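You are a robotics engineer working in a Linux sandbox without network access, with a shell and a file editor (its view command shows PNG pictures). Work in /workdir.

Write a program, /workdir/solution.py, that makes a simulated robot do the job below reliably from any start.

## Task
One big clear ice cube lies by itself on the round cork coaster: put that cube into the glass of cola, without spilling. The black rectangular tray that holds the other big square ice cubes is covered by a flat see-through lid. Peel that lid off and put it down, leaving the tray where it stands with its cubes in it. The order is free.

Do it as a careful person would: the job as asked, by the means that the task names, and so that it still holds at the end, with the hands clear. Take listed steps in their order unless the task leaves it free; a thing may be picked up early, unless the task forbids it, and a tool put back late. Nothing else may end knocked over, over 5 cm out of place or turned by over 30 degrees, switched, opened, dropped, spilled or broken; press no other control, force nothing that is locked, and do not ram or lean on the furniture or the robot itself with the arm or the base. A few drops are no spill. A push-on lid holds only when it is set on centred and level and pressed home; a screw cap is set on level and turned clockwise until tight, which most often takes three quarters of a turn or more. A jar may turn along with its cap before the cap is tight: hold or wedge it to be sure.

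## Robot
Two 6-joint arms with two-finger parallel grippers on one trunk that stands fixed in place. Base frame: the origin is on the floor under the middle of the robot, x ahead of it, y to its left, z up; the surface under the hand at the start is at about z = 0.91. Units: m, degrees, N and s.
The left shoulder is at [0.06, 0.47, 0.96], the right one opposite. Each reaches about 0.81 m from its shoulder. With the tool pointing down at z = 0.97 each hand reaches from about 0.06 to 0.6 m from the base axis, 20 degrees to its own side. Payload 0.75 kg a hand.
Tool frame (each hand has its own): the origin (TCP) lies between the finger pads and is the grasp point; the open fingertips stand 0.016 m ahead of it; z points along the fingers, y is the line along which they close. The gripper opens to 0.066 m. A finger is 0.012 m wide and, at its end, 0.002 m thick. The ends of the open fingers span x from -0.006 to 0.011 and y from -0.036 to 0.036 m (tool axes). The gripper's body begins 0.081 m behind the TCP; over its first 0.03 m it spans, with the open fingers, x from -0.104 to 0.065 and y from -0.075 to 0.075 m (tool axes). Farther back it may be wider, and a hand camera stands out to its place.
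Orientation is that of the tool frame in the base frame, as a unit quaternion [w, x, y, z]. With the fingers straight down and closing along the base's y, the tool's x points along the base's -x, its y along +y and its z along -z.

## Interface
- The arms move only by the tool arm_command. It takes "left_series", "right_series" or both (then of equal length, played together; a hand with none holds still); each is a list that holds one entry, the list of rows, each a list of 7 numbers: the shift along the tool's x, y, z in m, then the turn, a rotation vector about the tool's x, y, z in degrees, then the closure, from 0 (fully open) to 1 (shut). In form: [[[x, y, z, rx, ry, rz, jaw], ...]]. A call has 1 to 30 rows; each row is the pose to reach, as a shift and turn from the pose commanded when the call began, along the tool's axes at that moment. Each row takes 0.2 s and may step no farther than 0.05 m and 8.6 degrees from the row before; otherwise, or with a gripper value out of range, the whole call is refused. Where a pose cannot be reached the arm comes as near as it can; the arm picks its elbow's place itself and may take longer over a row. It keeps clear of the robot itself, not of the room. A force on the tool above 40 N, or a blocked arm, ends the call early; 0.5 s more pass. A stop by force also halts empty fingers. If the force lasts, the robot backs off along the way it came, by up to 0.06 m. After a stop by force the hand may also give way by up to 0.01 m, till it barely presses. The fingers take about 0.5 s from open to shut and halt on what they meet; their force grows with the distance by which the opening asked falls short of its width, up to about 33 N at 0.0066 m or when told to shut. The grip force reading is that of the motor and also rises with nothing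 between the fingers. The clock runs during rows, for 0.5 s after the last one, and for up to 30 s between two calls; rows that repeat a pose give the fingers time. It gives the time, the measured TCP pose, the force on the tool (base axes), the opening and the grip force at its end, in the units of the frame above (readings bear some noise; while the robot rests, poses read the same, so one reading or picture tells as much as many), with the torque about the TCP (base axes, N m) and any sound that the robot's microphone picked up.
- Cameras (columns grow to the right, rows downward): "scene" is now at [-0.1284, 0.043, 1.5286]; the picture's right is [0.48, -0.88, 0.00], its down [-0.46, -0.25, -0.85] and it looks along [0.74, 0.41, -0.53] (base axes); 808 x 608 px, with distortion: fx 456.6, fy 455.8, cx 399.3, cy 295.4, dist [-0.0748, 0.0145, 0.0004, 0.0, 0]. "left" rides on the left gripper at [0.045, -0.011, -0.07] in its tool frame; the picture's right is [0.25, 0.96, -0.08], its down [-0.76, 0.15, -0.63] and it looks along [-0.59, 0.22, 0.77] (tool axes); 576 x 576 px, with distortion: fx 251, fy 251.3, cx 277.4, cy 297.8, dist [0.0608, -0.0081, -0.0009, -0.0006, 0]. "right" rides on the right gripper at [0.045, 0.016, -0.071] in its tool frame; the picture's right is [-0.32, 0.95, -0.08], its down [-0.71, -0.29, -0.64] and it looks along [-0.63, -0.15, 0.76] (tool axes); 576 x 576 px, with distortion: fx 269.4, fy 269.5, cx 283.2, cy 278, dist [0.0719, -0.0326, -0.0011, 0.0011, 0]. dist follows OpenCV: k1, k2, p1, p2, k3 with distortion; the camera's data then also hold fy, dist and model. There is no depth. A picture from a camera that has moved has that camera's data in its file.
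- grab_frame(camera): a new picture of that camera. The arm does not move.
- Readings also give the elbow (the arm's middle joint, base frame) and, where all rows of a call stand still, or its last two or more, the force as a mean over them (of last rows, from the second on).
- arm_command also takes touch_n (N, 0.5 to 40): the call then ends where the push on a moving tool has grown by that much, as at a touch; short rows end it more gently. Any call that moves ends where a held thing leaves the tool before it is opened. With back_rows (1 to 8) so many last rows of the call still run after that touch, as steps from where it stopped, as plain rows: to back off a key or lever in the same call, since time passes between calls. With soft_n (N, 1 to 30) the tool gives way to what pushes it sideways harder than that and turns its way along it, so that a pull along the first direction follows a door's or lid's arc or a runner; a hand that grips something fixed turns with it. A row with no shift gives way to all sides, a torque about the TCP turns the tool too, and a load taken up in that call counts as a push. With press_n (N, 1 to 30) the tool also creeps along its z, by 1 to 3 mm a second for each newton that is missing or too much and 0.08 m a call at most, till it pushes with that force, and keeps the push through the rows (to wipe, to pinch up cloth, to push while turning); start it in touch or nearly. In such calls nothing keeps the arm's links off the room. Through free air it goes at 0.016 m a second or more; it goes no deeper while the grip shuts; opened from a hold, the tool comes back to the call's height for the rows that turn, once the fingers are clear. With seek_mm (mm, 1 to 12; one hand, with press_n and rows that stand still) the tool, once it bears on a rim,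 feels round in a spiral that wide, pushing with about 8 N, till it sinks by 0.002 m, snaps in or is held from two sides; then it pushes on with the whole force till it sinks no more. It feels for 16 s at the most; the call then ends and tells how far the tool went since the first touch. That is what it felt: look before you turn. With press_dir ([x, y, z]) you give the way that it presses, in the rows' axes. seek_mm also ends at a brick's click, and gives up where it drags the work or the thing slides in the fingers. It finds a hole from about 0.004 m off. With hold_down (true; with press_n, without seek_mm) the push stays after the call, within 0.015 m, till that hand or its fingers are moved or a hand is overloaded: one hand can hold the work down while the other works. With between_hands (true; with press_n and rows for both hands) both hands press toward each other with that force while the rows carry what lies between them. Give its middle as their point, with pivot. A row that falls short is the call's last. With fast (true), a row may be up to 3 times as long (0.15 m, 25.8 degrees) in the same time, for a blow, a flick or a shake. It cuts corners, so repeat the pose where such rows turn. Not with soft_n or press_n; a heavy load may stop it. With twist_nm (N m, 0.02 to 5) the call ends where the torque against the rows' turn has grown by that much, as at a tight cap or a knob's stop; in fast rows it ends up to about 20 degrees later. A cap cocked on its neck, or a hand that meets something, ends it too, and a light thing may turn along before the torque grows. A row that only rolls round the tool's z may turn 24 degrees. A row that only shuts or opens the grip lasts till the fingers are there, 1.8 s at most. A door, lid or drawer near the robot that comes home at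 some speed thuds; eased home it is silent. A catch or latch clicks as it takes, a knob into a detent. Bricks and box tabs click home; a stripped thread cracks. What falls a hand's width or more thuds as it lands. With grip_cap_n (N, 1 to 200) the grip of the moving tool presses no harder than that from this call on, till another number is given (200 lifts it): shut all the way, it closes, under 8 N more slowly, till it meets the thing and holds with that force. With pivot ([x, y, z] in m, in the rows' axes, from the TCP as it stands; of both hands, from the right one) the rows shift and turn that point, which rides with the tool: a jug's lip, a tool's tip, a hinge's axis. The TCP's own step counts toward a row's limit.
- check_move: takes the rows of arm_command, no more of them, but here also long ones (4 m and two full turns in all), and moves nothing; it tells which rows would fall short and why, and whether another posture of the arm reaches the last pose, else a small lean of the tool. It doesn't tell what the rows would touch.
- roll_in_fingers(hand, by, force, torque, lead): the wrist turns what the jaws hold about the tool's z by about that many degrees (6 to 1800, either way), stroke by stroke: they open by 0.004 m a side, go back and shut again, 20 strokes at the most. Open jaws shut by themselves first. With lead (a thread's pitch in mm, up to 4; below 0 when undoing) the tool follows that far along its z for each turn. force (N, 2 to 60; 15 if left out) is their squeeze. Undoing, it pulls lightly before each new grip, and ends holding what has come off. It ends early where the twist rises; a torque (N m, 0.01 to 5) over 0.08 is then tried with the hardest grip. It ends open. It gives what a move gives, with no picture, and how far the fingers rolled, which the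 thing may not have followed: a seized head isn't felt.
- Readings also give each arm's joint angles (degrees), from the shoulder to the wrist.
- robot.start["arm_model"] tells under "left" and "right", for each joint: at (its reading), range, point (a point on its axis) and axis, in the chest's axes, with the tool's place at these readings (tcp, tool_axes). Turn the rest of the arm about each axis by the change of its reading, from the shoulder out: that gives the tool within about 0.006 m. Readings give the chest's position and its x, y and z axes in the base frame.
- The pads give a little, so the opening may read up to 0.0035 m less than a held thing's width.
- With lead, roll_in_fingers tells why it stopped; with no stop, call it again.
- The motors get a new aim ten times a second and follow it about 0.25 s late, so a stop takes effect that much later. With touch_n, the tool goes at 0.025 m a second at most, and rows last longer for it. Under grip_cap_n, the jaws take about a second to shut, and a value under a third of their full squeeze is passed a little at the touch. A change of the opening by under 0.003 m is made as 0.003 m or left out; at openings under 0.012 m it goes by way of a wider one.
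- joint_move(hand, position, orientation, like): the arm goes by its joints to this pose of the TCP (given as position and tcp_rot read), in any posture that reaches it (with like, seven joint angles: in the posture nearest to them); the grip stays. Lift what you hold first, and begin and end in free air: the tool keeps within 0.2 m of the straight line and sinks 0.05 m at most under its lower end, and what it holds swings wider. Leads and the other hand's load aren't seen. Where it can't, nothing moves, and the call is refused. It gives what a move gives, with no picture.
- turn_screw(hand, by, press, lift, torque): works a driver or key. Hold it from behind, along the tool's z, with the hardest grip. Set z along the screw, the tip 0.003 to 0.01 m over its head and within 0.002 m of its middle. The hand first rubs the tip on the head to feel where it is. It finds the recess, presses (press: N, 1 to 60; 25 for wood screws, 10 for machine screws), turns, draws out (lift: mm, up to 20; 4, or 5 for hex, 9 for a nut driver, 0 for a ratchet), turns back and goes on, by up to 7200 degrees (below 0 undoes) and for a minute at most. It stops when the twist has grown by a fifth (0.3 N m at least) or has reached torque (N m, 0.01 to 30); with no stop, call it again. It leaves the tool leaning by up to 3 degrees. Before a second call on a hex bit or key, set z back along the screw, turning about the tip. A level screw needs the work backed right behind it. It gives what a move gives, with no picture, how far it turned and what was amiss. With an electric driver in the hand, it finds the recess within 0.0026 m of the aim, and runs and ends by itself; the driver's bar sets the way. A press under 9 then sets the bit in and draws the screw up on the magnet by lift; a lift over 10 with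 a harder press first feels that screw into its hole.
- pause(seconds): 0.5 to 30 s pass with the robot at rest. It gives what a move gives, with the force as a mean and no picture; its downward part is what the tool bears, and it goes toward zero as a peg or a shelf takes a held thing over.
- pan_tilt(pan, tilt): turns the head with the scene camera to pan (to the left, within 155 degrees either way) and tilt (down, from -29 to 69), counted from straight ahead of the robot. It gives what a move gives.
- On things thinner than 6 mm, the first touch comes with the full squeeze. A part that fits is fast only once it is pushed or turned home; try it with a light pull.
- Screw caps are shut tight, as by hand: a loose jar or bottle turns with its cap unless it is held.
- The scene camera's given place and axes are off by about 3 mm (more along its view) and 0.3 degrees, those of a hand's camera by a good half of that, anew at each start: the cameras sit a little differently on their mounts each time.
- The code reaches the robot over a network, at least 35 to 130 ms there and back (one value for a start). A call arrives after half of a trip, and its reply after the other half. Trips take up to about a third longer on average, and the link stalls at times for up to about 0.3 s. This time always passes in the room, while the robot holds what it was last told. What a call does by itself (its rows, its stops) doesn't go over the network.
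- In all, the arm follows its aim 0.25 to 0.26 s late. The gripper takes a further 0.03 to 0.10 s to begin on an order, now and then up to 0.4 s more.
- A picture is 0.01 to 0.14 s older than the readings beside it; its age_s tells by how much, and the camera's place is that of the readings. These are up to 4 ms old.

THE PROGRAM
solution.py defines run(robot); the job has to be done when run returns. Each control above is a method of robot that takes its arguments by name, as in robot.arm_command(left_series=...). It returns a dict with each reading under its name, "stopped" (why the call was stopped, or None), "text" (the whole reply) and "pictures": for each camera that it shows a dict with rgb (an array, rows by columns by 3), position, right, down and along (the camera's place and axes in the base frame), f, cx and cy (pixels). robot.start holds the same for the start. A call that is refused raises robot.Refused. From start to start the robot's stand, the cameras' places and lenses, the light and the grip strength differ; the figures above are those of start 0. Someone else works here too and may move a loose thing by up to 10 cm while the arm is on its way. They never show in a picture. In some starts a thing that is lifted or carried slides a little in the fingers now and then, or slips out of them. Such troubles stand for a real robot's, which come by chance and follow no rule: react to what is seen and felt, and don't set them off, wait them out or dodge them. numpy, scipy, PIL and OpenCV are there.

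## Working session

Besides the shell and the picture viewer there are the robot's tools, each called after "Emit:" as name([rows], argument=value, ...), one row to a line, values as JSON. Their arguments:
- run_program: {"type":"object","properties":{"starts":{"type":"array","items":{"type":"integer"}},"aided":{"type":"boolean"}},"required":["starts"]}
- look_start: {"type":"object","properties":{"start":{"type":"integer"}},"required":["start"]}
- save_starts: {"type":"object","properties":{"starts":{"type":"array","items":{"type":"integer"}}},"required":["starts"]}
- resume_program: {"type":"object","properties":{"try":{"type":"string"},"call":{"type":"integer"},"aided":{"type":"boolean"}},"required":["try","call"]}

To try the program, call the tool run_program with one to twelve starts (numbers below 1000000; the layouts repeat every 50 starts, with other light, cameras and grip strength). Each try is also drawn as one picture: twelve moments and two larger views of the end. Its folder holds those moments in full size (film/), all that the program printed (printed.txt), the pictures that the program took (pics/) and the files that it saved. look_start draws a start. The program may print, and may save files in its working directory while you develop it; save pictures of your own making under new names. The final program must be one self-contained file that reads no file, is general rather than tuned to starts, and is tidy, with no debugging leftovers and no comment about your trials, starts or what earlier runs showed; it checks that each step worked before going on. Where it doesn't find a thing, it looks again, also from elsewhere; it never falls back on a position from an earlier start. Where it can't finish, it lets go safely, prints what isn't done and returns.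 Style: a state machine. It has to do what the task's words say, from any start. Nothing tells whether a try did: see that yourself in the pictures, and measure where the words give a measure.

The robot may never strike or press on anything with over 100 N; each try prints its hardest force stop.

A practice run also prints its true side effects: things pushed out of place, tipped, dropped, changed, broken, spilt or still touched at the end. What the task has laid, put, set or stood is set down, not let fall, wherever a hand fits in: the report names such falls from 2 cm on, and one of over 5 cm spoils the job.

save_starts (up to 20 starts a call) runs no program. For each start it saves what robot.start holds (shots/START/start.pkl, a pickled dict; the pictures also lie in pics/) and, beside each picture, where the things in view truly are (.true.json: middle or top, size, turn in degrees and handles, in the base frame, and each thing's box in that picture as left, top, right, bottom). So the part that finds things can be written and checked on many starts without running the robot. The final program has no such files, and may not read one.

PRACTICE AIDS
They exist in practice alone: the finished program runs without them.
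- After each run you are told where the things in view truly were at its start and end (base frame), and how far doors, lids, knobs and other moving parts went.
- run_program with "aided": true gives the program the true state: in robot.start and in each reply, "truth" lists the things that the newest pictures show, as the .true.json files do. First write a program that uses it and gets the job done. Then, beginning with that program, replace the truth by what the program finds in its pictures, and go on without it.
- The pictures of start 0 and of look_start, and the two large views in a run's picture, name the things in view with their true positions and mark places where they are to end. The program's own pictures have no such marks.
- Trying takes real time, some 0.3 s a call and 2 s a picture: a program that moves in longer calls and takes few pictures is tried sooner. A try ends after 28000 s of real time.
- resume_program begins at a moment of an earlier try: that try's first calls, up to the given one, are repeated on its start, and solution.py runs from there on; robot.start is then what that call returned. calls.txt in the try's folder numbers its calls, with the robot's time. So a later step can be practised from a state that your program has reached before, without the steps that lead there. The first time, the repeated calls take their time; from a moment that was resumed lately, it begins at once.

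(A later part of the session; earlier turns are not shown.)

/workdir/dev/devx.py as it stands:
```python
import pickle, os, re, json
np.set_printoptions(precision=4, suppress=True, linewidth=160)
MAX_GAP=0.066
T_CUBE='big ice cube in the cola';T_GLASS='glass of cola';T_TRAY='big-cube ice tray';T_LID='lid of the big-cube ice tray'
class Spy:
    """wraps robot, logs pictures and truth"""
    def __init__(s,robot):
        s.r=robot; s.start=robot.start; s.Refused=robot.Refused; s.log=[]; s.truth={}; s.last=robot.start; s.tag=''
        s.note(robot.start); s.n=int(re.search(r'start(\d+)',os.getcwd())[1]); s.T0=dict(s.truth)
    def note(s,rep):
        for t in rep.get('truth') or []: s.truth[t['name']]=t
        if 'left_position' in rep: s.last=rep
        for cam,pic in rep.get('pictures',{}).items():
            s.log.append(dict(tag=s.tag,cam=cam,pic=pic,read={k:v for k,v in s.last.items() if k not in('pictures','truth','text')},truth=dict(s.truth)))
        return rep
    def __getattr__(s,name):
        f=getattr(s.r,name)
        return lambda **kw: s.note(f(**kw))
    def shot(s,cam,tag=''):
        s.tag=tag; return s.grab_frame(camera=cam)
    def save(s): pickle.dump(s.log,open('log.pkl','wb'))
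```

```bash
cd /workdir && cat src/30_view.py src/40_things.py
```

```text
# ---------------------------------------------------------------- pictures

def blur(image, sigma):
    return cv2.GaussianBlur(image, (0, 0), sigma)


def gradient(image, sigma):
    """The gradient as complex numbers, x + iy."""
    smooth = blur(image, sigma)
    return (cv2.Scharr(smooth, cv2.CV_32F, 1, 0) + 1j * cv2.Scharr(smooth, cv2.CV_32F, 0, 1)) / 32


def rising_edges(image, noise):
    """Gradients measured against their surroundings."""
    g = gradient(image, 0.8)
    return g / np.sqrt(4 * blur(np.abs(g) ** 2, 5) + noise ** 2)


class View:
    """One picture with its camera; pixels are complex numbers, column + i * row."""

    def __init__(self, picture, hand=None, gap=0.0):
        self.rgb = np.asarray(picture["rgb"], np.float32)
        axes = np.array([picture[name] for name in ("right", "down", "along")]).T
        self.pose = Pose(picture["position"], orthonormal(axes))
        self.focal = picture["f"], picture.get("fy", picture["f"])
        self.centre = picture["cx"] + 1j * picture["cy"]
        self.dist = picture.get("dist", np.zeros(5))
        self.hand = hand
        self.free = np.ones(self.rgb.shape[:2], np.float32)
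        if hand is not None:
            for side in (-1, 1):
                corners = hand @ ((FINGER_HULL + [0, gap / 2, 0]) * [1, side, 1])
                pixels = self.project(corners, distort=False)
                cv2.fillConvexPoly(self.free, cv2.convexHull(np.int32(np.c_[pixels.real, pixels.imag])), 0)

    def project(self, points, distort=True):
        local = (np.asarray(points) - self.pose.p) @ self.pose.R
        depth = np.maximum(local[..., 2], 2e-3)
        x, y = local[..., 0] / depth, local[..., 1] / depth
        if distort:
            k1, k2, p1, p2, k3 = self.dist
            x, y = np.clip(x, -3, 3), np.clip(y, -3, 3)
            r2 = np.minimum(x * x + y * y, 2.5)
            radial = 1 + r2 * (k1 + r2 * (k2 + r2 * k3))
            x, y = (x * radial + 2 * p1 * x * y + p2 * (r2 + 2 * x * x),
                    y * radial + 2 * p2 * x * y + p1 * (r2 + 2 * y * y))
        return self.centre + x * self.focal[0] + 1j * y * self.focal[1]

    def sample(self, image, pixels):
        """The image at a table of pixels; zero outside the picture."""
        if np.iscomplexobj(image):
            return self.sample(image.real, pixels) + 1j * self.sample(image.imag, pixels)
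        return cv2.remap(np.float32(image), np.float32(pixels.real), np.float32(pixels.imag), cv2.INTER_LINEAR)

    @cached_property
    def balanced(self):
        """Logarithms of the colours, without the cast and the exposure of the mostly grey room."""
        logs = np.log(self.rgb + 12)
        light = logs.mean(axis=2)
        middling = (self.free > 0) & (light > np.log(55)) & (light < np.log(200))
        if middling.sum() < 1000:
            middling = self.free > 0
        return logs - np.median((logs - light[..., None])[middling], axis=0) - np.median(light[middling])

    @cached_property
    def light(self):
        return self.balanced.mean(axis=2)

    @cached_property
    def warmth(self):
        return self.balanced[..., 0] - self.balanced[..., 2]

    @cached_property
    def light_edges(self):
        return rising_edges(self.light, 0.03)

    @cached_property
    def cork_edges(self):
        return rising_edges(self.light + np.minimum(self.warmth, 0.3), 0.08)

    @cached_property
    def cola_edges(self):
        return rising_edges(np.minimum(self.warmth, 0.4) - self.light, 0.06)

    @cached_property
    def faint_edges(self):
        """Squared gradients, alike for steps and thin lines of either sign; bold edges are played down."""
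        slope = gradient(self.light, 0.4)
        lines = sum(gradient(np.float32(part), 0.1) ** 2 for part in (slope.real, slope.imag))
        pink = self.balanced @ np.float32([0.75, -1, 0.25])
        squared = slope ** 2 + 0.7 * lines + 3 * gradient(self.warmth, 0.7) ** 2 + 80 * gradient(pink, 1.8) ** 2
        bold = blur(np.abs(gradient(self.light, 1.5)) ** 2, 1.5) / 0.1 ** 2
        return squared / (0.6 * np.abs(squared) + 0.6 * blur(np.abs(squared), 3) + 0.004 ** 2) / (1 + bold ** 2)


class Contour:
    """Points along an outline, each with a step along it and one to the side on which the edge rises."""

    def __init__(self, edges, points, along, rising, weight=1.0):
        self.edges, self.weight = edges, weight
        self.points, self.along, self.rising = np.broadcast_arrays(points, along, rising)

    def trace(self, view, pose, offsets):
        """Points, their normals in the picture, edge strength and visibility at offsets along these, weights."""
        points = pose @ self.points
        pixels = view.project(points)
        normals = 1j * (view.project(pose @ (self.points + 1e-4 * self.along)) - pixels)
        rising = view.project(pose @ (self.points + 1e-4 * self.rising)) - pixels
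        normals *= np.where((rising * normals.conj()).real < 0, -1, 1) / (np.abs(normals) + 1e-12)
        table = pixels[:, None] + normals[:, None] * offsets
        order = 2 if self.edges == "faint_edges" else 1
        strength = (view.sample(getattr(view, self.edges), table) * normals.conj()[:, None] ** order).real
        return points, normals, strength, view.sample(view.free, table), np.full(len(points), self.weight)


def fit(view, shape, guess, frame, shift, swing):
    """The pose near the guess at which the shape's contours best follow the edges, and how well they do.

    shift (m) and swing (degrees) are the doubts about the guess along and about the frame's axes.
    """
    random = np.random.default_rng(0)
    doubt = np.r_[np.broadcast_to(shift, 3), np.radians(np.broadcast_to(swing, 3))]

    def moved(change):
        return frame @ Pose(change[:3] * doubt[:3], turn(change[3:] * doubt[3:])) @ frame.inv() @ guess

    def traced(pose, offsets):
        parts = [contour.trace(view, pose, offsets) for contour in shape(pose.inv() @ view.pose.p)]
        return [np.concatenate(column) for column in zip(*parts)]

    change = np.zeros(6)
    for reach in (60, 14, 5):
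        offsets = np.linspace(-reach, reach, 121)
        points, normals, strength, seen, weights = traced(moved(change), offsets)
        motions = [*frame.R.T] + [np.cross(axis, points - frame.p) for axis in frame.R.T]
        slopes = np.array([((view.project(points + 1e-4 * m) - view.project(points)) * normals.conj()).real
                           for m in motions]) * doubt[:, None] / 1e-4
        used = seen[:, 60] > 0
        if used.sum() < 20:
            return guess, 0.0
        slopes, gains = slopes[:, used], (strength * seen * weights[:, None])[used] / weights[used].sum()
        metric = slopes @ slopes.T / used.sum()
        mean, spread = change, np.linalg.inv(np.eye(6) + metric / (reach / 3) ** 2)
        for _ in range(12):
            width = 0.22 * np.sqrt(np.trace(metric @ spread)) * 60 / reach
            table = ndimage.gaussian_filter1d(ndimage.maximum_filter1d(gains, 1 + 2 * int(width)), width + 0.3)
            trials = random.multivariate_normal(mean, spread, 1500)
            columns = np.clip(np.rint((trials - change) @ slopes * 60 / reach + 60).astype(int), 0, 120)
            scores = table[np.arange(len(table)), columns].sum(axis=1) - 0.003 * (trials ** 2).sum(axis=1)
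            best = trials[np.argsort(scores)[-100:]]
            mean, spread = best.mean(axis=0), 0.8 * np.cov(best.T) + 0.2 * spread
        change = mean
    _, _, strength, seen, weights = traced(moved(change), np.zeros(1))
    return moved(change), float(weights @ (strength * seen)[:, 0] / max(weights @ seen[:, 0], 0.7 * weights.sum()))


class Plan:
    """A patch of a level plane, seen through a view as if from above."""

    def __init__(self, view, middle, reach, step=0.003):
        self.view, self.step = view, step
        ticks = np.arange(-reach, reach + 1e-6, step)
        grid = np.stack(np.meshgrid(ticks, ticks, [0.0], indexing="ij"), axis=-1)[:, :, 0]
        self.points = middle @ grid
        self.inside = np.linalg.norm(grid, axis=-1) <= reach
        self.pixels = view.project(self.points)
        self.seen = view.sample(view.free, self.pixels)

    def of(self, image):
        return self.view.sample(image, self.pixels) * self.seen

    def ring_mean(self, values, inner, outer):
        ticks = np.arange(-int(outer / self.step), int(outer / self.step) + 1) * self.step
        radii = np.hypot(*np.meshgrid(ticks, ticks))
        kernel = np.float32((radii >= inner) & (radii <= outer))
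        kernel /= kernel.sum()
        return cv2.filter2D(values, -1, kernel) / np.maximum(cv2.filter2D(self.seen, -1, kernel), 0.7)

    def peaks(self, values, least, count):
        """The highest separate peaks, as (height, place)."""
        tops = (values == ndimage.maximum_filter(values, int(0.05 / self.step))) & (values > least) & self.inside
        return sorted(zip(values[tops], self.points[tops]), key=lambda peak: -peak[0])[:count]

    def spots(self, evidence, radius, least=0.12, count=3):
        """Places where a disc stands out from its surroundings."""
        values = self.of(blur(evidence, 1))
        contrast = self.ring_mean(values, 0, radius) - self.ring_mean(values, 1.2 * radius, 1.7 * radius)
        return [place for _, place in self.peaks(contrast, least, count)]


# ---------------------------------------------------------------- the things

def segment(edges, start, end, rising, weight):
    count = int(np.linalg.norm(end - start) / 0.004) + 2
    return Contour(edges, np.linspace(start, end, count), unit(end - start), rising, weight)


def side(edges, centre, normal, half, rising, weight):
    """One side of a level rectangle, without its corners."""
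    along = np.cross(UP, normal)
    middle, length = centre + normal * half, np.abs(along * half).max() - 0.006
    return segment(edges, middle - length * along, middle + length * along, rising, weight)


def circle(edges, radius, z=0.0, weight=1.0, angles=np.arange(0, 360, 3)):
    out = np.c_[np.cos(np.radians(angles)), np.sin(np.radians(angles)), 0 * angles]
    return Contour(edges, radius * out + z * UP, np.cross(UP, out), -out, weight)


class Thing:
    """Something that stands on the counter. Its frame lies in the middle of its top; pose is None while unknown."""
    name, height, radius, least_score, twist, pose = "", 0.0, 0.0, 0.5, 0.01, None

    def match(self, view, guesses, doubt=0.008):
        """The best of the fits that begin at the guesses, or None if it is poor."""
        tilt = 0.2 if view.hand is None else 3.0
        fits = [fit(view, self.shape, guess, Pose((view.hand or guess).p), doubt, (tilt, tilt, self.twist))
                for guess in guesses]
        pose, self.score = max(fits, key=lambda found: found[1], default=(None, 0.0))
        return pose if self.score >= self.least_score else None

    def outside(self, local):
        return np.hypot(local[..., 0], local[..., 1]) - self.radius

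    def clearance(self, points):
        if self.pose is None:
            return np.inf
        local = self.pose.inv() @ points
        return np.maximum(self.outside(local), local[..., 2]).min()


class Coaster(Thing):
    name, height, radius, least_score = "coaster", 0.006, 0.048, 0.65

    def shape(self, eye):
        return [circle("cork_edges", self.radius)]

    def guesses(self, view, near, reach):
        cork = ramp(blur(view.warmth, 1.5), 0.1, 0.3) * ramp(blur(view.light, 1.5), -0.3, 0.1)
        return [Pose(place) for place in Plan(view, Pose(near + self.height * UP), reach).spots(cork, self.radius)]


class Glass(Thing):
    name, height, radius, least_score = "glass of cola", 0.092, 0.0412, 0.45
    level, iced_level = -0.040, -0.020  # of the cola, from the rim

    def outside(self, local):
        """The glass is given a wider berth than other things."""
        return super().outside(local) - 0.012

    def shape(self, eye):
        half = np.arange(-90, 90, 3) + heading(eye)
        cola = circle("cola_edges", 0.0355, self.level, 1.5, half + 180)
        if np.linalg.norm(eye) > 0.25:
            return [cola, circle("cola_edges", 0.033, -0.073, 1.5, half), circle("faint_edges", self.radius)]
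        return [cola, circle("faint_edges", self.radius), circle("faint_edges", self.radius - 0.004, weight=0.5)]

    def guesses(self, view, near, reach):
        cola = ramp(blur(view.warmth, 1.5), 0.03, 0.25) * ramp(-view.light, 0.1, 0.6)
        plan = Plan(view, Pose(near + self.height / 2 * UP), reach)
        return [Pose(place + self.height / 2 * UP) for place in plan.spots(cola, 0.036)]

    def waves(self, views, pose):
        """The share of the glass's inside that changes between views from one place."""
        plan = Plan(views[0], pose @ Pose([0, 0, self.iced_level]), self.radius, 0.001)
        shots = np.array([plan.of(blur(view.light, 2))[plan.inside & (plan.seen > 0.99)] for view in views])
        exposures = np.median(shots - shots[0], axis=1, keepdims=True)
        return np.mean(np.ptp(shots - exposures, axis=0) > 0.15)

    def ice_shown(self, view, pose):
        """How much paler the middle of the cola is than its border, seen from above."""
        def paleness(radii):
            points = np.array([circle("", radius, self.iced_level).points for radius in radii])
            return view.sample(view.light - view.warmth, view.project(pose @ points))

        return np.percentile(paleness((0.004, 0.008, 0.012)), 35) - np.percentile(paleness((0.027, 0.03)), 20)


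class Tray(Thing):
    """Its x axis runs along its length, away from the robot."""
    name, height, least_score, twist = "ice tray", 0.051, 0.4, 3.0
    half, foot = vec(0.0845, 0.058, 0), vec(0.0779, 0.0516, 0)
    cells = [vec(0.052 * i, 0.051 * j, 0) for i in (-1, 0, 1) for j in (-0.5, 0.5)]

    def outside(self, local):
        return (np.abs(local) - self.half)[..., :2].max(axis=-1)

    def match(self, view, guesses, doubt=0.008):
        """A middling fit may lie one cell aside, so its neighbours are tried too."""
        pose = super().match(view, guesses, doubt)
        if pose is None or self.score > self.least_score + 0.2:
            return pose
        return super().match(view, [pose] + [pose @ Pose(0.0515 * way) for way in SIDES], min(doubt, 0.008))

    def inspect(self, view, pose):
        """How black the chinks round each cube are, which the lid turns grey, and the number of cubes."""
        plans = [Plan(view, pose @ Pose(cell), 0.025, 0.001) for cell in self.cells]
        cells = [plan.of(blur(view.light, 0.5)) for plan in plans]
        blackness = np.median(cells) - np.percentile(cells, 2, axis=(1, 2))
        return blackness, int(np.sum(np.median(cells, axis=(1, 2)) > np.median(cells) - 0.6))

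    def faces(self, eye, normal):
        return eye @ normal > abs(normal @ self.half) + 0.2 * eye[2]

    def walls(self, eye):
        """The upper edges and the ends of the black walls."""
        contours = [side("light_edges", -0.0045 * UP, normal, self.half, UP, 2)
                    for normal in SIDES if self.faces(eye, normal)]
        for signs in SIDES + np.cross(UP, SIDES):
            if np.count_nonzero(signs * eye > self.foot) == 1:
                corner = signs * (self.foot - 0.004)
                out = unit(np.cross(UP, eye - corner))
                out *= np.sign(out @ signs)
                low, high = corner + 0.004 * out - 0.049 * UP, corner + 0.0046 * out - 0.016 * UP
                contours.append(segment("light_edges", low, high, out, 3))
        return contours

    def shape(self, eye):
        contours = self.walls(eye)
        for normal in SIDES:
            if self.faces(eye, normal):
                contours.append(side("light_edges", -self.height * UP, normal, self.foot, normal, 2))
            else:
                contours.append(side("faint_edges", 0.0005 * UP, normal, self.half, normal, 0.7))
            for cell in self.cells:
                half, z = (0.0259, 0.0) if (eye - cell) @ normal > 0.0259 else (0.0228, -0.0046)
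                weight = 0.1 + ramp(unit(eye - cell)[2], 0.2, 0.6)
                contours.append(side("light_edges", cell + z * UP, normal, half, -normal, weight))
        return contours

    def guesses(self, view, near, reach):
        """Looks for a grid of light cells between dark walls; one cell may be empty."""
        peaks, light = [], blur(view.light, 0.6)

        def at(values, x, y, _=0):
            return np.roll(values, (-round(x / plan.step), -round(y / plan.step)), axis=(0, 1))

        for yaw in range(-90, 90, 6):
            plan = Plan(view, Pose(near + (self.height - 0.003) * UP, rot_z(yaw)), reach + 0.09)
            top = plan.of(light)
            across = cv2.erode(cv2.blur(top, (11, 1)), np.ones((3, 1)))
            along = cv2.erode(cv2.blur(top, (1, 11)), np.ones((1, 3)))
            walls = np.max([[at(across, d, 0), at(along, 0, d)] for d in (-0.026, 0.026)], axis=(0, 1))
            cell = np.tanh(3 * (cv2.blur(top, (9, 9)) - walls)) * (cv2.blur(plan.seen, (19, 19)) > 0.99)
            cells = np.array([at(cell, *offset) for offset in self.cells])
            grid = (cells.sum(axis=0) - cells.min(axis=0)) / (len(cells) - 1)
            peaks += [(height, Pose(place + 0.003 * UP, rot_z(yaw))) for height, place in plan.peaks(grid, 0.25, 2)]
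        return [pose for _, pose in sorted(peaks, key=lambda peak: -peak[0])[:3]]


def cube_outline(eye, rounding=0.006):
    """The straight pieces of the cube's outline about its middle, as pairs of points."""
    core, pieces = CUBE / 2 - rounding - 0.0003, []
    for k, first, second in itertools.product(range(3), (-1, 1), (-1, 1)):
        along, a, b = np.eye(3)[k], first * np.eye(3)[k - 1], second * np.eye(3)[k - 2]
        if (eye @ a > CUBE / 2) != (eye @ b > CUBE / 2):
            out = unit(np.cross(along, eye - core * (a + b)))
            middle = core * (a + b) + rounding * out * np.sign(out @ (a + b))
            pieces.append((middle - core * along, middle + core * along))
    return pieces


class StrayCube(Thing):
    """The cube off its coaster, on a face or on one of its blunt edges. Its frame lies in its middle."""
    name, height, least_score, twist = "ice cube", CUBE / 2, 0.48, 10.0

    def shape(self, eye):
        return [segment("light_edges", *ends, -sum(ends), 1) for ends in cube_outline(eye)]

    def guesses(self, view, near, reach):
        places = Plan(view, Pose(near + self.height * UP), 0.6 * reach).spots(view.light.clip(-0.7), CUBE / 2, 0.05)
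        turns = [rot_z(yaw) for yaw in range(0, 90, 30)]
        turns += [rot_z(yaw) @ turn([np.pi / 4, 0, 0]) for yaw in range(0, 180, 30)]
        return [Pose(place, R) for place in places for R in turns]


def held_cube(view, expected):
    """The middle of the held cube in the tool's frame, from the edge that it turns to the camera."""
    def sharpness(middle):
        cube = view.hand @ Pose(middle, expected.R)
        ends = min(cube_outline(cube.inv() @ view.pose.p), key=lambda piece: view.project(cube @ piece).imag.sum())
        return segment("light_edges", *ends, -sum(ends), 1).trace(view, cube, np.zeros(1))[2].mean()

    middle = max((expected.p + [x, 0, 0] for x in np.arange(-0.01, 0.01, 0.0004)), key=sharpness)
    return middle if sharpness(middle) > 0.5 else expected.p


class CubeVotes:
    """Adds up, over several pictures, how well the cube's faint outline shows at each place and turn on the cork."""
    yaws, reach, step = np.arange(0, 90, 5), 0.036, 0.0015

    def __init__(self):
        ticks = np.arange(-self.reach, self.reach + 1e-6, self.step)
        places = np.stack(np.meshgrid(ticks, ticks, [CUBE / 2]), axis=-1).reshape(-1, 3)
        self.places = places[np.hypot(places[:, 0], places[:, 1]) <= self.reach]
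        self.total, self.count = np.zeros((len(self.yaws), len(self.places))), 0

    def add(self, view, surface):
        pixels = 0.25 * self.step * view.focal[0] / np.linalg.norm(surface.p - view.pose.p)
        edges = view.faint_edges * view.free
        edges = blur(edges.real, pixels) + 1j * blur(edges.imag, pixels)
        eye = surface.inv() @ view.pose.p - CUBE / 2 * UP
        for row, R in zip(self.total, map(rot_z, self.yaws)):
            doubts, weights = [], []
            for piece in cube_outline(eye @ R):
                start, end = (view.project(surface @ (self.places + R @ point)) for point in piece)
                line = view.sample(edges, np.linspace(start, end, 20, axis=1)).mean(axis=1)
                doubts.append(np.exp(4 * (line * np.exp(-2j * np.angle(end - start))).real))
                weights.append(np.sqrt(np.abs(end - start)) + 1e-6)
            row -= np.log(np.average(doubts, axis=0, weights=weights)) / 4
        self.count += 1

    def best(self):
        """The cube's likeliest pose on the surface, its score, and its lead over any other pose."""
        scores = self.total / self.count
        k, i = np.unravel_index(scores.argmax(), scores.shape)
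        others = ((np.linalg.norm(self.places - self.places[i], axis=1) > 0.008)
                  | (np.abs(wrap(self.yaws - self.yaws[k], 90)) > 12)[:, None])
        return Pose(self.places[i], rot_z(self.yaws[k])), scores[k, i], scores[k, i] - scores[others].max()
```

```bash
cd /workdir && cat src/50_bench.py; ls dev; cat dev/b.sh dev/p.py
```

```text
# ---------------------------------------------------------------- the workplace

class Bench:
    """What is known of the counter, and the ways to look and move over it. The left arm works, the right watches."""

    def __init__(self, robot):
        self.robot = robot
        self.arm, self.watcher = Arm(robot, "left"), Arm(robot, "right")
        self.things = self.tray, self.glass, self.coaster = Tray(), Glass(), Coaster()
        self.counter = COUNTER_GUESS
        self.overviews = []

    def foot(self, point):
        return vec(*point[:2], self.counter)

    @property
    def middle(self):
        return self.foot(self.arm.chain.shoulder + vec(0.4, -0.15, 0))

    def bearing(self, point):
        return heading(point - self.arm.chain.shoulder)

    def clearance(self, points, ignore=None):
        return min(thing.clearance(points) for thing in self.things if thing is not ignore)

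    def room(self, hands, ignore=None):
        return self.clearance(np.concatenate([hand @ HAND_POINTS for hand in hands]), ignore)

    def head_view(self):
        return View(self.robot.grab_frame(camera="scene")["pictures"]["scene"])

    def overview(self):
        self.park(self.arm)
        self.overviews.append(self.head_view())
        return self.overviews[-1]

    def outlooks(self):
        """One view of the counter after another."""
        yield self.overview()
        yield self.arm.look()
        pan, tilt = self.robot.start["head pan, tilt"]
        for turned in (pan - 20, pan + 20):
            self.robot.pan_tilt(pan=turned, tilt=42)
            view = self.head_view()
            self.robot.pan_tilt(pan=pan, tilt=tilt)
            yield view
        for bearing in [self.bearing(thing.pose.p) for thing in self.things if thing.pose] + [-20, -45]:
            self.park(self.arm, bearing, 20)
            yield self.arm.look()
            yield self.head_view()

    def survey(self, *needed):
        """Finds the things anew, looking on from elsewhere until the needed ones have been seen."""
        unseen = list(self.things)
        for view in self.outlooks():
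            unseen = [thing for thing in unseen if not self.spot(thing, view)]
            if not set(unseen) & set(needed):
                return
        for thing in needed:
            if thing.pose is None:
                raise Setback(f"the {thing.name} is nowhere to be seen")

    def spot(self, thing, view):
        """Looks for a thing all over a distant view. The tray's size tells the height of the counter."""
        pose = thing.match(view, thing.guesses(view, self.middle, 0.6), 0.025)
        if pose is None or thing.score < thing.least_score + 0.07:
            return False
        if thing is self.tray and view.hand is None and abs(pose.p[2] - thing.height - COUNTER_GUESS) < 0.025:
            self.counter = pose.p[2] - thing.height
        scale = (self.counter + thing.height - view.pose.p[2]) / (pose.p[2] - view.pose.p[2])
        if abs(scale - 1) > 0.15:
            return False
        if thing is self.coaster and view.hand is None:
            thing.radius *= scale
        thing.pose = Pose(view.pose.p + scale * (pose.p - view.pose.p), pose.R).levelled(self.counter + thing.height)
        return True

    def sight(self, thing, guess=None):
        """A close view and the thing's pose in it. That pose shares the errors of the hand's readings."""
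        view = self.arm.look()
        pose = guess and thing.match(view, [guess])
        if not pose or thing.score < thing.least_score + 0.1:
            around = thing.guesses(view, thing.pose.p - thing.height * UP, 0.14)
            pose = thing.match(view, [pose or thing.pose] + around)
        if not pose:
            raise DeadEnd(f"the {thing.name} is not where it seemed to be")
        if np.linalg.norm(pose.p - thing.pose.p) > 0.035:
            thing.pose = pose.levelled(thing.pose.p[2])
        return view, pose

    def newcomers(self):
        """Where cube-sized things have turned up since the first overview, about the way from coaster to glass."""
        view, first = self.overview(), self.overviews[0]
        change = np.minimum(np.abs(blur(view.light - first.light - np.median(view.light - first.light), 1.5)), 0.3)
        way, places = np.linspace(self.coaster.pose.p, self.glass.pose.p, 10), []
        for place in Plan(view, Pose(self.middle + CUBE / 2 * UP), 0.6).spots(change, 0.6 * CUBE, 0.015, 30):
            ray = view.pose.p - place
            on_tray = place + self.tray.height * ray / ray[2]
            if self.tray.clearance(self.foot(on_tray)) < 0:
                places.append(on_tray)
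            if np.linalg.norm(way - place, axis=1).min() < 0.18 and self.clearance(place, self.coaster) > -0.015:
                places.append(place)
        return places

    def bare_share(self, points, views):
        """The share of a table of points that any of the views shows as plain grey counter."""
        bare = [view.sample((view.light > -0.9) & (np.abs(view.warmth) < 0.3), view.project(points)) for view in views]
        return np.max(bare, axis=0).mean()

    def easiest(self, options, route, ignore=None):
        """Of (cost, choice) pairs the best choice whose route the hand can follow, clear of the things."""
        least, best = np.inf, None
        for cost, choice in sorted(options, key=lambda option: option[0]):
            if cost >= least:
                break
            poses = route(choice)
            room = self.room(poses, ignore)
            if room < 0.005:
                continue
            postures = list(itertools.takewhile(lambda q: q is not None, map(self.arm.chain.posture, poses)))
            if len(postures) == len(poses):
                cost += 3 * max(0, 48 - np.degrees(min(q[2] for q in postures))) + 1000 * max(0, 0.025 - room)
                if cost < least:
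                    least, best = cost, choice
        if best is None:
            raise DeadEnd("the hand has no way to get there")
        return best

    def travel(self, arm, goal, hanging=0.03, **options):
        """Goes to the goal by the joints, with the shoulder raised so that the hand passes over everything."""
        end = arm.chain.posture(goal)
        if end is None:
            raise Setback(f"the {arm.hand} arm cannot reach {goal.p.round(3)}")

        def raised(q):
            while q[1] > arm.chain.limits[1, 0]:
                pose = arm.chain.pose(q)
                if min((pose @ HAND_POINTS)[:, 2].min(), pose.p[2] - hanging) > self.counter + SAFE_HEIGHT:
                    break
                q = q - vec(0, 0.01, 0, 0, 0, 0)
            return q

        arm.swing(*map(raised, np.linspace(arm.q, end, 5)), end, **options)

    def shift_to(self, goal):
        """Moves the working hand straight to a goal nearby where there is room, and over the top otherwise."""
        here = self.arm.aim
        room = self.room([here.toward(goal, share) for share in np.linspace(0, 1, 12)], self.coaster)
        if here.distance(goal)[0] < 0.1 and room > 0.015 and self.arm.plan([goal]):
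            self.arm.move(goal, opening=MAX_GAP)
        else:
            self.travel(self.arm, goal, opening=MAX_GAP)

    def park(self, arm, bearing=0.0, lean=0.0):
        """Folds an arm up over the counter, out of the way of the other one and of the head camera."""
        place = arm.chain.shoulder + rot_z(bearing) @ vec(0.22 + 0.003 * lean, 0, 0.2)
        self.travel(arm, Pose(place, tool_axes(bearing, lean)))


class TrayWatch:
    """The right hand's camera, posted beside the tray to tell when one end of it leaves the counter."""

    def __init__(self, bench):
        self.arm, self.tray = bench.watcher, bench.tray
        self.resting = self.flat = None
        tray = self.tray.pose
        for place in np.linspace(tray @ vec(-0.03, -0.23, 0.15), self.arm.chain.shoulder + vec(0.25, 0, 0.2), 25):
            post = Pose(place, tool_axes(heading(tray.p - place), 38))
            if self.arm.chain.posture(post, elbow=45) is not None:
                bench.travel(self.arm, post)
                break

    def follow(self, view, flat):
        return fit(view, self.tray.walls, flat, flat, (0.01, 0.003, 0.004), (0.2, 4, 0.5))[0]

    def note_rest(self):
        view = self.arm.look()
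        pose = self.tray.match(view, [self.tray.pose], 0.012)
        self.resting = self.flat = pose and self.follow(view, pose)

    def pitch(self):
        """Degrees by which the near end has risen, or None where the tray is out of sight."""
        if self.resting is None:
            return None
        change = self.resting.inv() @ self.follow(self.arm.look(), self.flat)
        self.flat = self.resting @ Pose([change.p[0], 0, 0])
        return np.degrees(rotvec_of(change.R)[1])
arm1.py
b.sh
base.py
cam0.py
crop.py
cube0.py
devx.py
e1.py
e10.py
e11.py
e12.py
e13.py
e14.py
e15.py
e16.py
e17.py
e18.py
e19.py
e2.py
e20.py
e21.py
e22.py
e3.py
e4.py
e5.py
e6.py
e7.py
e8.py
e9.py
full.py
glass0.py
kin0.py
lib0.py
lidx.py
mont.py
p.py
r1.py
r2.py
s2.sh
s4.sh
side.py
sm.py
src_v1
st622.py
t1.py
t10.py
t11.py
t12.py
t13.out
t13.py
t14.py
t15.py
t16.py
t17.py
t18.py
t19.py
t2.py
t20.py
t21.py
t22.py
t23.py
t24.py
t25.py
t26.py
t27.py
t28.py
t29.py
t3.py
t30.py
t31.py
t32.py
t33.py
t34.py
t35.py
t36.py
t4.py
t5.py
t6.py
t7.py
t8.py
t9.py
tray0.py
u1.py
u10.py
u11.py
u12.py
u2.py
u3.py
u4.py
u5.py
u6.py
u7.py
u8.py
u9.py
x1.py
x2.py
x3.py
x4.py
x5.py
x6.py
x6h.py
x7.py
x7h.py
x8.py
cd /workdir; cat src/00_head.py dev/devx.py src/05_const.py src/[1-9]*.py dev/full.py ${1:+dev/$1} > solution.py
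def sub(path, old, new, n=1):
    s=open(path).read()
    assert s.count(old)==n, (path, old, s.count(old))
    open(path,'w').write(s.replace(old,new))
def between(path,a,b,new):
    s=open(path).read(); i=s.index(a); j=s.index(b,i); open(path,'w').write(s[:i]+new+s[j:])
```

```bash
cd /workdir && cat dev/x7.py dev/x8.py dev/x6h.py dev/x6.py dev/st622.py dev/sm.py; cat dev/spy.py 2>/dev/null
```

```text
def setup(robot,centre,ahead=.0127,tilt=60):
    r=Spy(robot); job=Job(r); a=job.arm; a.opening=0; b=job.bench; g=b.glass; g.pose=Pose(vec(*centre)+[0,0,.046]); b.counter=centre[2]-.046
    job.held=Pose([0,0,ahead],turn([0,np.radians(tilt),0])); a.take_hold()
    def show(t):
        v=[a.look() for _ in range(3)]; T=r.truth; c=T[T_CUBE]; G=vec(*T[T_GLASS]['centre'])+[0,0,.046]
        print(t,f"t{a.reading['time']:.1f} g{a.gap*1000:.1f} F{_f(a.reading['left_ft_force'])} tip {_f((a.pose@[0,0,FINGERTIP]-job.rim.p)*1000)} cube {_f((c['centre']-G)*1000)} t{c['tilt']} z{_f((vec(*c['foot_top_z'])-G[2])*1000)} waves {g.waves(v,job.rim):.2f}")
    return r,job,show
def run(robot):
    r,job,show=setup(robot,[0.487, 0.317, 0.956]); a=job.arm
    job.find_glass(); print(job.held.p); show('over')
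    s=a.send
    def send(*x,**k): s(*x,**k); show('s')
    a.send=send
    job.release_cube(); r.save()
def setup(robot,centre,ahead=.0127,tilt=60):
    r=Spy(robot); job=Job(r); a=job.arm; a.opening=0; b=job.bench; g=b.glass; g.pose=Pose(vec(*centre)+[0,0,.046]); b.counter=centre[2]-.046
    job.held=Pose([0,0,ahead],turn([0,np.radians(tilt),0])); a.take_hold()
    def show(t):
        v=[a.look() for _ in range(3)]; T=r.truth; c=T[T_CUBE]; G=vec(*T[T_GLASS]['centre'])+[0,0,.046]
        print(t,f"t{a.reading['time']:.1f} g{a.gap*1000:.1f} F{_f(a.reading['left_ft_force'])} tip {_f((a.pose@[0,0,FINGERTIP]-job.rim.p)*1000)} cube {_f((c['centre']-G)*1000)} t{c['tilt']} z{_f((vec(*c['foot_top_z'])-G[2])*1000)} waves {g.waves(v,job.rim):.2f}")
    return r,job,show
def run(robot):
    Arm.take_hold=lambda s:0
    r,job,show=setup(robot,[0.489, 0.321, 0.952]); job.rim=job.bench.glass.pose
    for _ in range(3): show(''); time.sleep(.3)
    r.save()
def setup(robot):
    r=Spy(robot); job=Job(r); a=job.arm; a.opening=0; b=job.bench; b.tray.pose=TRAY; job.top=TOP
    w=job.watch=TrayWatch.__new__(TrayWatch); w.arm,w.tray,w.resting,w.flat=b.watcher,b.tray,REST,REST
    a.take_hold(); r.tag='peel_lid'
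    def go(x,z,lean,twist=0,roll=0):
        c=Pose([.085,.055*np.sign(twist),0]); F=TOP@c@Pose(R=rot_z(twist))@c.inv()
        a.move(lip_pose(F,x,z,lean)@Pose(R=rot_z(roll)),step=.002); p=w.pitch(); T=r.truth
        loc=lambda n: f"{_f(TRAY.inv()@T[n]['centre']*1000)} y{wrap(T[n]['yaw'],180):.0f} t{T[n]['tilt']} [{_f((np.array(T[n]['foot_top_z'])-TRAY.p[2])*1000)}]" if n in T else ''
        print((x,z,lean,twist,roll),f'el{np.degrees(a.q[2]):.0f} p{p:.1f}',loc(T_TRAY),'|',loc(T_LID))
    return r,job,go
TRAY,TOP,REST=Pose([0.55274, 0.0587, 0.95517],turn([-0.00056, 0.0011, -0.00348])),Pose([0.54431, 0.04551, 0.96789],turn([-0.01777, -0.02004, -0.03749])),Pose([0.53914, 0.05793, 0.9657],turn([-0.06413, 0.01003, 0.01517]))
def setup(robot):
    r=Spy(robot); job=Job(r); a=job.arm; a.opening=0; b=job.bench; b.tray.pose=TRAY; job.top=TOP
    w=job.watch=TrayWatch.__new__(TrayWatch); w.arm,w.tray,w.resting,w.flat=b.watcher,b.tray,REST,REST
    a.take_hold(); r.tag='peel_lid'
    def go(x,z,lean,twist=0,roll=0):
        c=Pose([.085,.055*np.sign(twist),0]); F=TOP@c@Pose(R=rot_z(twist))@c.inv()
        a.move(lip_pose(F,x,z,lean)@Pose(R=rot_z(roll)),step=.002); p=w.pitch(); T=r.truth
        loc=lambda n: f"{_f(TRAY.inv()@T[n]['centre']*1000)} y{wrap(T[n]['yaw'],180):.0f} t{T[n]['tilt']} [{_f((np.array(T[n]['foot_top_z'])-TRAY.p[2])*1000)}]" if n in T else ''
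        print((x,z,lean,twist,roll),f'el{np.degrees(a.q[2]):.0f} p{p:.1f}',loc(T_TRAY),'|',loc(T_LID))
    return r,job,go
def run(robot):
    r,job,go=setup(robot)
    for w in [(35,165,72),(42,140,72),(42,140,72,-7),(42,140,72,-14),(42,140,72,-21),(42,152,72,-21),(40,168,72,-21)]: go(*w)
    r.save()
TRAY,TOP,REST=Pose([0.55274, 0.0587, 0.95517],turn([-0.00056, 0.0011, -0.00348])),Pose([0.54431, 0.04551, 0.96789],turn([-0.01777, -0.02004, -0.03749])),Pose([0.53914, 0.05793, 0.9657],turn([-0.06413, 0.01003, 0.01517]))
import sys,glob,re
for d in sorted(glob.glob(f'/workdir/runs/{sys.argv[1]}*')):
    try: L=open(d+'/say.txt').read().splitlines()
    except OSError: continue
    g=lambda *k:[l for l in L if all(x in l for x in k)]
    o=[d.split('start')[1]]
    o.append('spot '+','.join(re.search(r' (\d\.\d\d) ',l)[1][1:]+('!' if ' NO ' in l else '') for l in g(' spot ')))
    o.append('v%d'%len(g(' votes ')))
    t=[l for l in g('take_cube',' g4') if 'tool' in l]
    if t: o.append('grip '+re.search(r'tool (.*?) \|',t[-1])[1])
    o.append('gl '+','.join(re.search(r'cola (\S+)',l)[1][1:] for l in g('sight glass')))
    t=g('release_cube','cube-rim')
    if t: o.append('rel '+t[0].split('rim ')[1]+' '+re.search(r'F\S+',t[min(2,len(t)-1)])[0])
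    o.append('w'+','.join(l.split('waves ')[1][1:4] for l in g('waves')))
    o+= [l.split('glass')[1].strip() for l in g('check_glass',' ice ')]
    o.append('tr '+','.join(re.search(r'tray (\d\S+)',l)[1][1:] for l in g('sight ice tray')))
    o+= [l.split('inspect ')[1] for l in g('inspect')]
    o.append('catch '+','.join(re.search(r'pitch (\S+)',l)[1] for l in g('catch_lid','pitch'))+' '+','.join(m[1] for l in g('catch_lid') if (m:=re.search(r' (g\d\.\d) ',l))))
    o.append('waits %d'%len(g(' wait ')))
    tl=[int(re.search(r'\| tray .*? t(\d+)',l)[1]) for l in g('| tray')]
    if tl: o.append(f'tilt {max(tl)}')
    o+= [l.split('lay_lid')[1].strip() for l in g(' place ')]
    t=g('| tray')
    if t: o.append('end '+t[-1].split('| ',1)[1])
    o.append('el '+','.join(str(min([int(m[1]) for l in g(k) if (m:=re.search(r' el(\d+)',l))],default='-')) for k in ('find_cube','take_cube','find_glass','peel_lid','lay_lid')))
    print('; '.join(o))
    for l in g('!!!'): print('    ',l[:190])
```

```bash
cd /workdir && cat dev/devx.py dev/full.py dev/x4.py; ls runs | tail -30; sed -n 1,60p runs/050_start620/say.txt | cut -c1-220
```

```text
import pickle, os, re, json
np.set_printoptions(precision=4, suppress=True, linewidth=160)
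MAX_GAP=0.066
T_CUBE='big ice cube in the cola';T_GLASS='glass of cola';T_TRAY='big-cube ice tray';T_LID='lid of the big-cube ice tray'
class Spy:
    """wraps robot, logs pictures and truth"""
    def __init__(s,robot):
        s.r=robot; s.start=robot.start; s.Refused=robot.Refused; s.log=[]; s.truth={}; s.last=robot.start; s.tag=''
        s.note(robot.start); s.n=int(re.search(r'start(\d+)',os.getcwd())[1]); s.T0=dict(s.truth)
    def note(s,rep):
        for t in rep.get('truth') or []: s.truth[t['name']]=t
        if 'left_position' in rep: s.last=rep
        for cam,pic in rep.get('pictures',{}).items():
            s.log.append(dict(tag=s.tag,cam=cam,pic=pic,read={k:v for k,v in s.last.items() if k not in('pictures','truth','text')},truth=dict(s.truth)))
        return rep
    def __getattr__(s,name):
        f=getattr(s.r,name)
        return lambda **kw: s.note(f(**kw))
    def shot(s,cam,tag=''):
        s.tag=tag; return s.grab_frame(camera=cam)
    def save(s): pickle.dump(s.log,open('log.pkl','wb'))


_f=lambda v:' '.join(f'{x:.0f}' for x in np.ravel(v))
def instrument(r,job):
    out=open('say.txt','w'); st={'s':''}
    def say(t): print(f"{job.arm.reading['time']:4.0f} {st['s']:12s} {t}",file=out,flush=True)
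    def tp(n,top=1):
        t=r.truth[n]; return Pose(vec(*t['centre'][:2],t['foot_top_z'][top]),rot_z(wrap(t['yaw'],180)))
    def status():
        a=job.arm; T=r.truth; s=f"g{a.gap*1000:.1f} el{np.degrees(a.q[2]):.0f} F{a.reading['left_ft_force'][2]:.0f}"
        try:
            if 'lid' in st['s'] or 'tray' in st['s']:
                t0=r.T0[T_TRAY]; F=Pose(np.array(t0['centre'])+[0,0,.0255],rot_z(wrap(t0['yaw'],180)))
                loc=lambda n,F: f"{_f(F.inv()@T[n]['centre']*1000)} y{wrap(T[n]['yaw']-heading(F.R[:,0]),180):.0f} t{T[n]['tilt']} [{_f((np.array(T[n]['foot_top_z'])-F.p[2])*1000)}]"
                s+=f" tip {_f((st.get('place') if st['s']=='lay_lid' else job.top).inv()@(a.pose@[0,-a.gap/2,.016])*1000)} | tray {loc(T_TRAY,F)} | lid {loc(T_LID,st.get('place') if st['s']=='lay_lid' else F)}"
            else:
                c=T[T_CUBE]; s+=f" cube in tool {_f(a.pose.inv()@c['centre']*1000)} y{wrap(c['yaw']-heading(a.pose.R[:,1]),90):.0f} t{c['tilt']} lean {np.degrees(np.arccos(min(1,-a.pose.R[2,2]))):.0f} | cube-rim {_f((vec(*c['centre'])-tp(T_GLASS).p)*1000)}"
        except Exception as e: pass
        return s
    for S in State:
        n=S.name.lower()
        if hasattr(job,n):
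            def w(f=getattr(job,n),n=n):
                st['s']=r.tag=n
                try: return f()
                except Exception as e: say(f'!!! {e!r}'[:200]); raise
            setattr(job,n,w)
    def after(obj,name,msg):
        f=getattr(obj,name)
        def w(*a,**k):
            v=f(*a,**k)
            try: m=msg(v,*a,**k)
            except Exception as e: m=f'{name} ? {e!r}'
            if m: say(m)
            return v
        setattr(obj,name,w)
    N={'ice cube':T_CUBE,'coaster':'coaster','glass of cola':T_GLASS,'ice tray':T_TRAY}
    err=lambda t,P: f"err {_f((P.p-tp(N[t.name]).p)*1000)}" if N[t.name] in r.truth else f'at {_f(P.p*1000)}'
    after(job.arm,'send',lambda v,*a,**k: status())
    after(job.arm,'wait',lambda v,*a,**k: 'wait '+status())
    after(job.bench,'spot',lambda v,t,view: f"spot {t.name} {'hand' if view.hand else 'head'} {t.score:.2f} {err(t,t.pose) if v else 'NO'} r{t.radius*1000:.1f} #{len(r.log)-1}")
    after(job.bench,'sight',lambda v,t,*a: f"sight {t.name} {t.score:.2f} {err(t,v[1])} #{len(r.log)-1}")
    after(CubeVotes,'add',lambda v,s,*a: (lambda b: f"votes {_f(b[0].p*1000)} y{heading(b[0].R[:,0]):.0f} {b[1]:.2f} lead {b[2]:.2f}"+(f" true y{r.truth[T_CUBE]['yaw']%90:.0f}" if T_CUBE in r.truth else ''))(s.best()))
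    after(Glass,'ice_shown',lambda v,*a: f'ice {v:.2f}')
    def m(v,s,views,pose):
        if T_CUBE not in r.truth: return f"waves {v:.2f}"
        A=np.array([[*(vec(*e['truth'][T_CUBE]['centre'])-e['truth'][T_GLASS]['centre'])[:2]*1000,e['truth'][T_CUBE]['tilt']] for e in r.log[-3:]])
        return f"waves {v:.2f} ({_f(A.mean(0))}~{np.ptp(A[:,:2],axis=0).max():.0f})"
    after(Glass,'waves',m)
    after(Tray,'inspect',lambda v,*a: f'inspect {np.round(v[0],1)} {v[1]}')
    after(TrayWatch,'pitch',lambda v,s: f'pitch {v and round(v,1)} #{len(r.log)-1}')
    after(TrayWatch,'note_rest',lambda v,s: f'rest {s.tray.score:.2f} {s.resting and err(s.tray,s.resting)} #{len(r.log)-1}')
    after(job,'lid_place',lambda v: (st.update(place=v),f'place {_f(job.bench.tray.pose.inv()@v.p*1000)} y{heading(v.R[:,0]):.0f}')[1])
    after(job.bench,'newcomers',lambda v: 'new '+' | '.join(_f(p*1000) for p in v)+f" true {r.truth.get(T_CUBE,{}).get('centre')} #{len(r.log)-1}")
    after(job,'retire',lambda v: job.bench.head_view() and 'end')
    return say,after
def run(robot):
    r=Spy(robot); job=Job(r); say,after=instrument(r,job)
    if 'tweak' in globals(): tweak(r,job,say,after)
    try: job.run()
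    finally: r.save()
def tweak(r,job,say,after):
    job.lid_laid=True; job.retire=lambda: State.END
    rng=np.random.default_rng(r.n); drops=list(rng.uniform(.05,.55,2)); fg=job.find_glass
    def f():
        if not drops: return fg()
        a=job.arm; fol=a.follow; k=drops.pop()
        def cut(path,**o):
            a.follow=fol; n=int(len(path)*(.15+k)); fol(path[:n+2],opening=[0]*n+[.046]*2); raise Setback('dropped on purpose')
        a.follow=cut; return fg()
    job.find_glass=f
043_start474
043_start506
043_start513
044_start474
045_start262
045_start269
045_start452
045_start474
045_start506
045_start513
046_start452
047_start522
048_start500
048_start507
048_start524
048_start532
049_start500
050_start607
050_start608
050_start610
050_start611
050_start614
050_start616
050_start617
050_start618
050_start620
050_start622
051_start622
052_start620
053_start620
   8 choose       g65.9 el94 F11
   8 choose       spot ice tray head 0.71 at 554 96 959 r0.0 #3
   8 choose       spot glass of cola head 0.65 at 485 317 1000 r41.2 #3
   8 choose       spot coaster head 1.02 at 450 -126 914 r47.2 #3
  17 find_cube    g65.9 el57 F1
  17 find_cube    sight coaster 0.97 at 454 -129 909 #4
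  17 find_cube    votes 2 -1 20 y85 0.40 lead 0.06
  19 find_cube    g65.9 el48 F-6
  19 find_cube    sight coaster 0.95 at 452 -130 910 #5
  19 find_cube    votes 0 0 20 y85 0.34 lead 0.04
  22 find_cube    g65.9 el47 F-5
  22 find_cube    sight coaster 0.96 at 453 -131 915 #6
  22 find_cube    votes 0 0 20 y85 0.35 lead 0.16
  31 take_cube    g65.9 el58 F7
  34 take_cube    g65.9 el58 F4
  34 take_cube    sight coaster 0.93 at 446 -132 905 #7
  34 take_cube    votes 0 0 20 y80 0.38 lead 0.17
  38 take_cube    g65.9 el49 F0
  41 take_cube    g40.6 el49 F0
  43 take_cube    g40.6 el51 F-4
  48 find_glass   g40.6 el61 F5
  49 find_glass   g40.6 el61 F8
  49 find_glass   sight glass of cola 0.55 at 489 322 999 #8
  52 find_glass   g40.6 el67 F8
  52 find_glass   sight glass of cola 0.58 at 489 321 998 #9
  55 release_cube g40.6 el78 F8
  56 release_cube g40.6 el78 F8
  61 release_cube g12.1 el79 F12
  67 release_cube g12.1 el74 F-11
  67 calm_cola    waves 0.75
  72 calm_cola    g12.1 el79 F22
  78 calm_cola    g12.1 el74 F-10
  78 calm_cola    waves 0.01
  78 calm_cola    waves 0.01
  82 calm_cola    g12.1 el70 F-9
  84 check_glass  g12.1 el65 F-10
  85 check_glass  g65.9 el65 F-4
  85 check_glass  ice 2.54
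  90 choose       g65.9 el94 F9
  90 choose       spot ice tray head 0.71 at 554 96 959 r0.0 #20
  90 choose       spot glass of cola head 0.54 at 482 317 1000 r41.2 #20
  90 choose       spot coaster head 1.03 at 451 -126 914 r47.2 #20
  96 find_tray    g65.9 el77 F-6
  98 find_tray    g65.9 el77 F-6
  98 find_tray    sight ice tray 0.64 at 560 91 973 #21
  98 find_tray    inspect [0.5 1.2 0.7 1.  0.4 0.6] 5
 106 catch_lid    g65.9 el81 F7
 106 catch_lid    sight ice tray 0.63 at 558 88 972 #22
 109 catch_lid    g65.9 el87 F5
 109 catch_lid    sight ice tray 0.54 at 555 87 972 #23
 112 catch_lid    g30.0 el88 F6
 112 catch_lid    rest 0.64 at 558 97 954 #24
 115 catch_lid    g30.0 el85 F0
 122 catch_lid    g30.0 el82 F-9
 123 catch_lid    g30.0 el82 F-9
 123 catch_lid    pitch 0.3 #25
 126 catch_lid    g30.0 el81 F-1
 127 catch_lid    g2.3 el83 F2
 130 peel_lid     g2.3 el80 F-10
 130 peel_lid     pitch 0.2 #26
```

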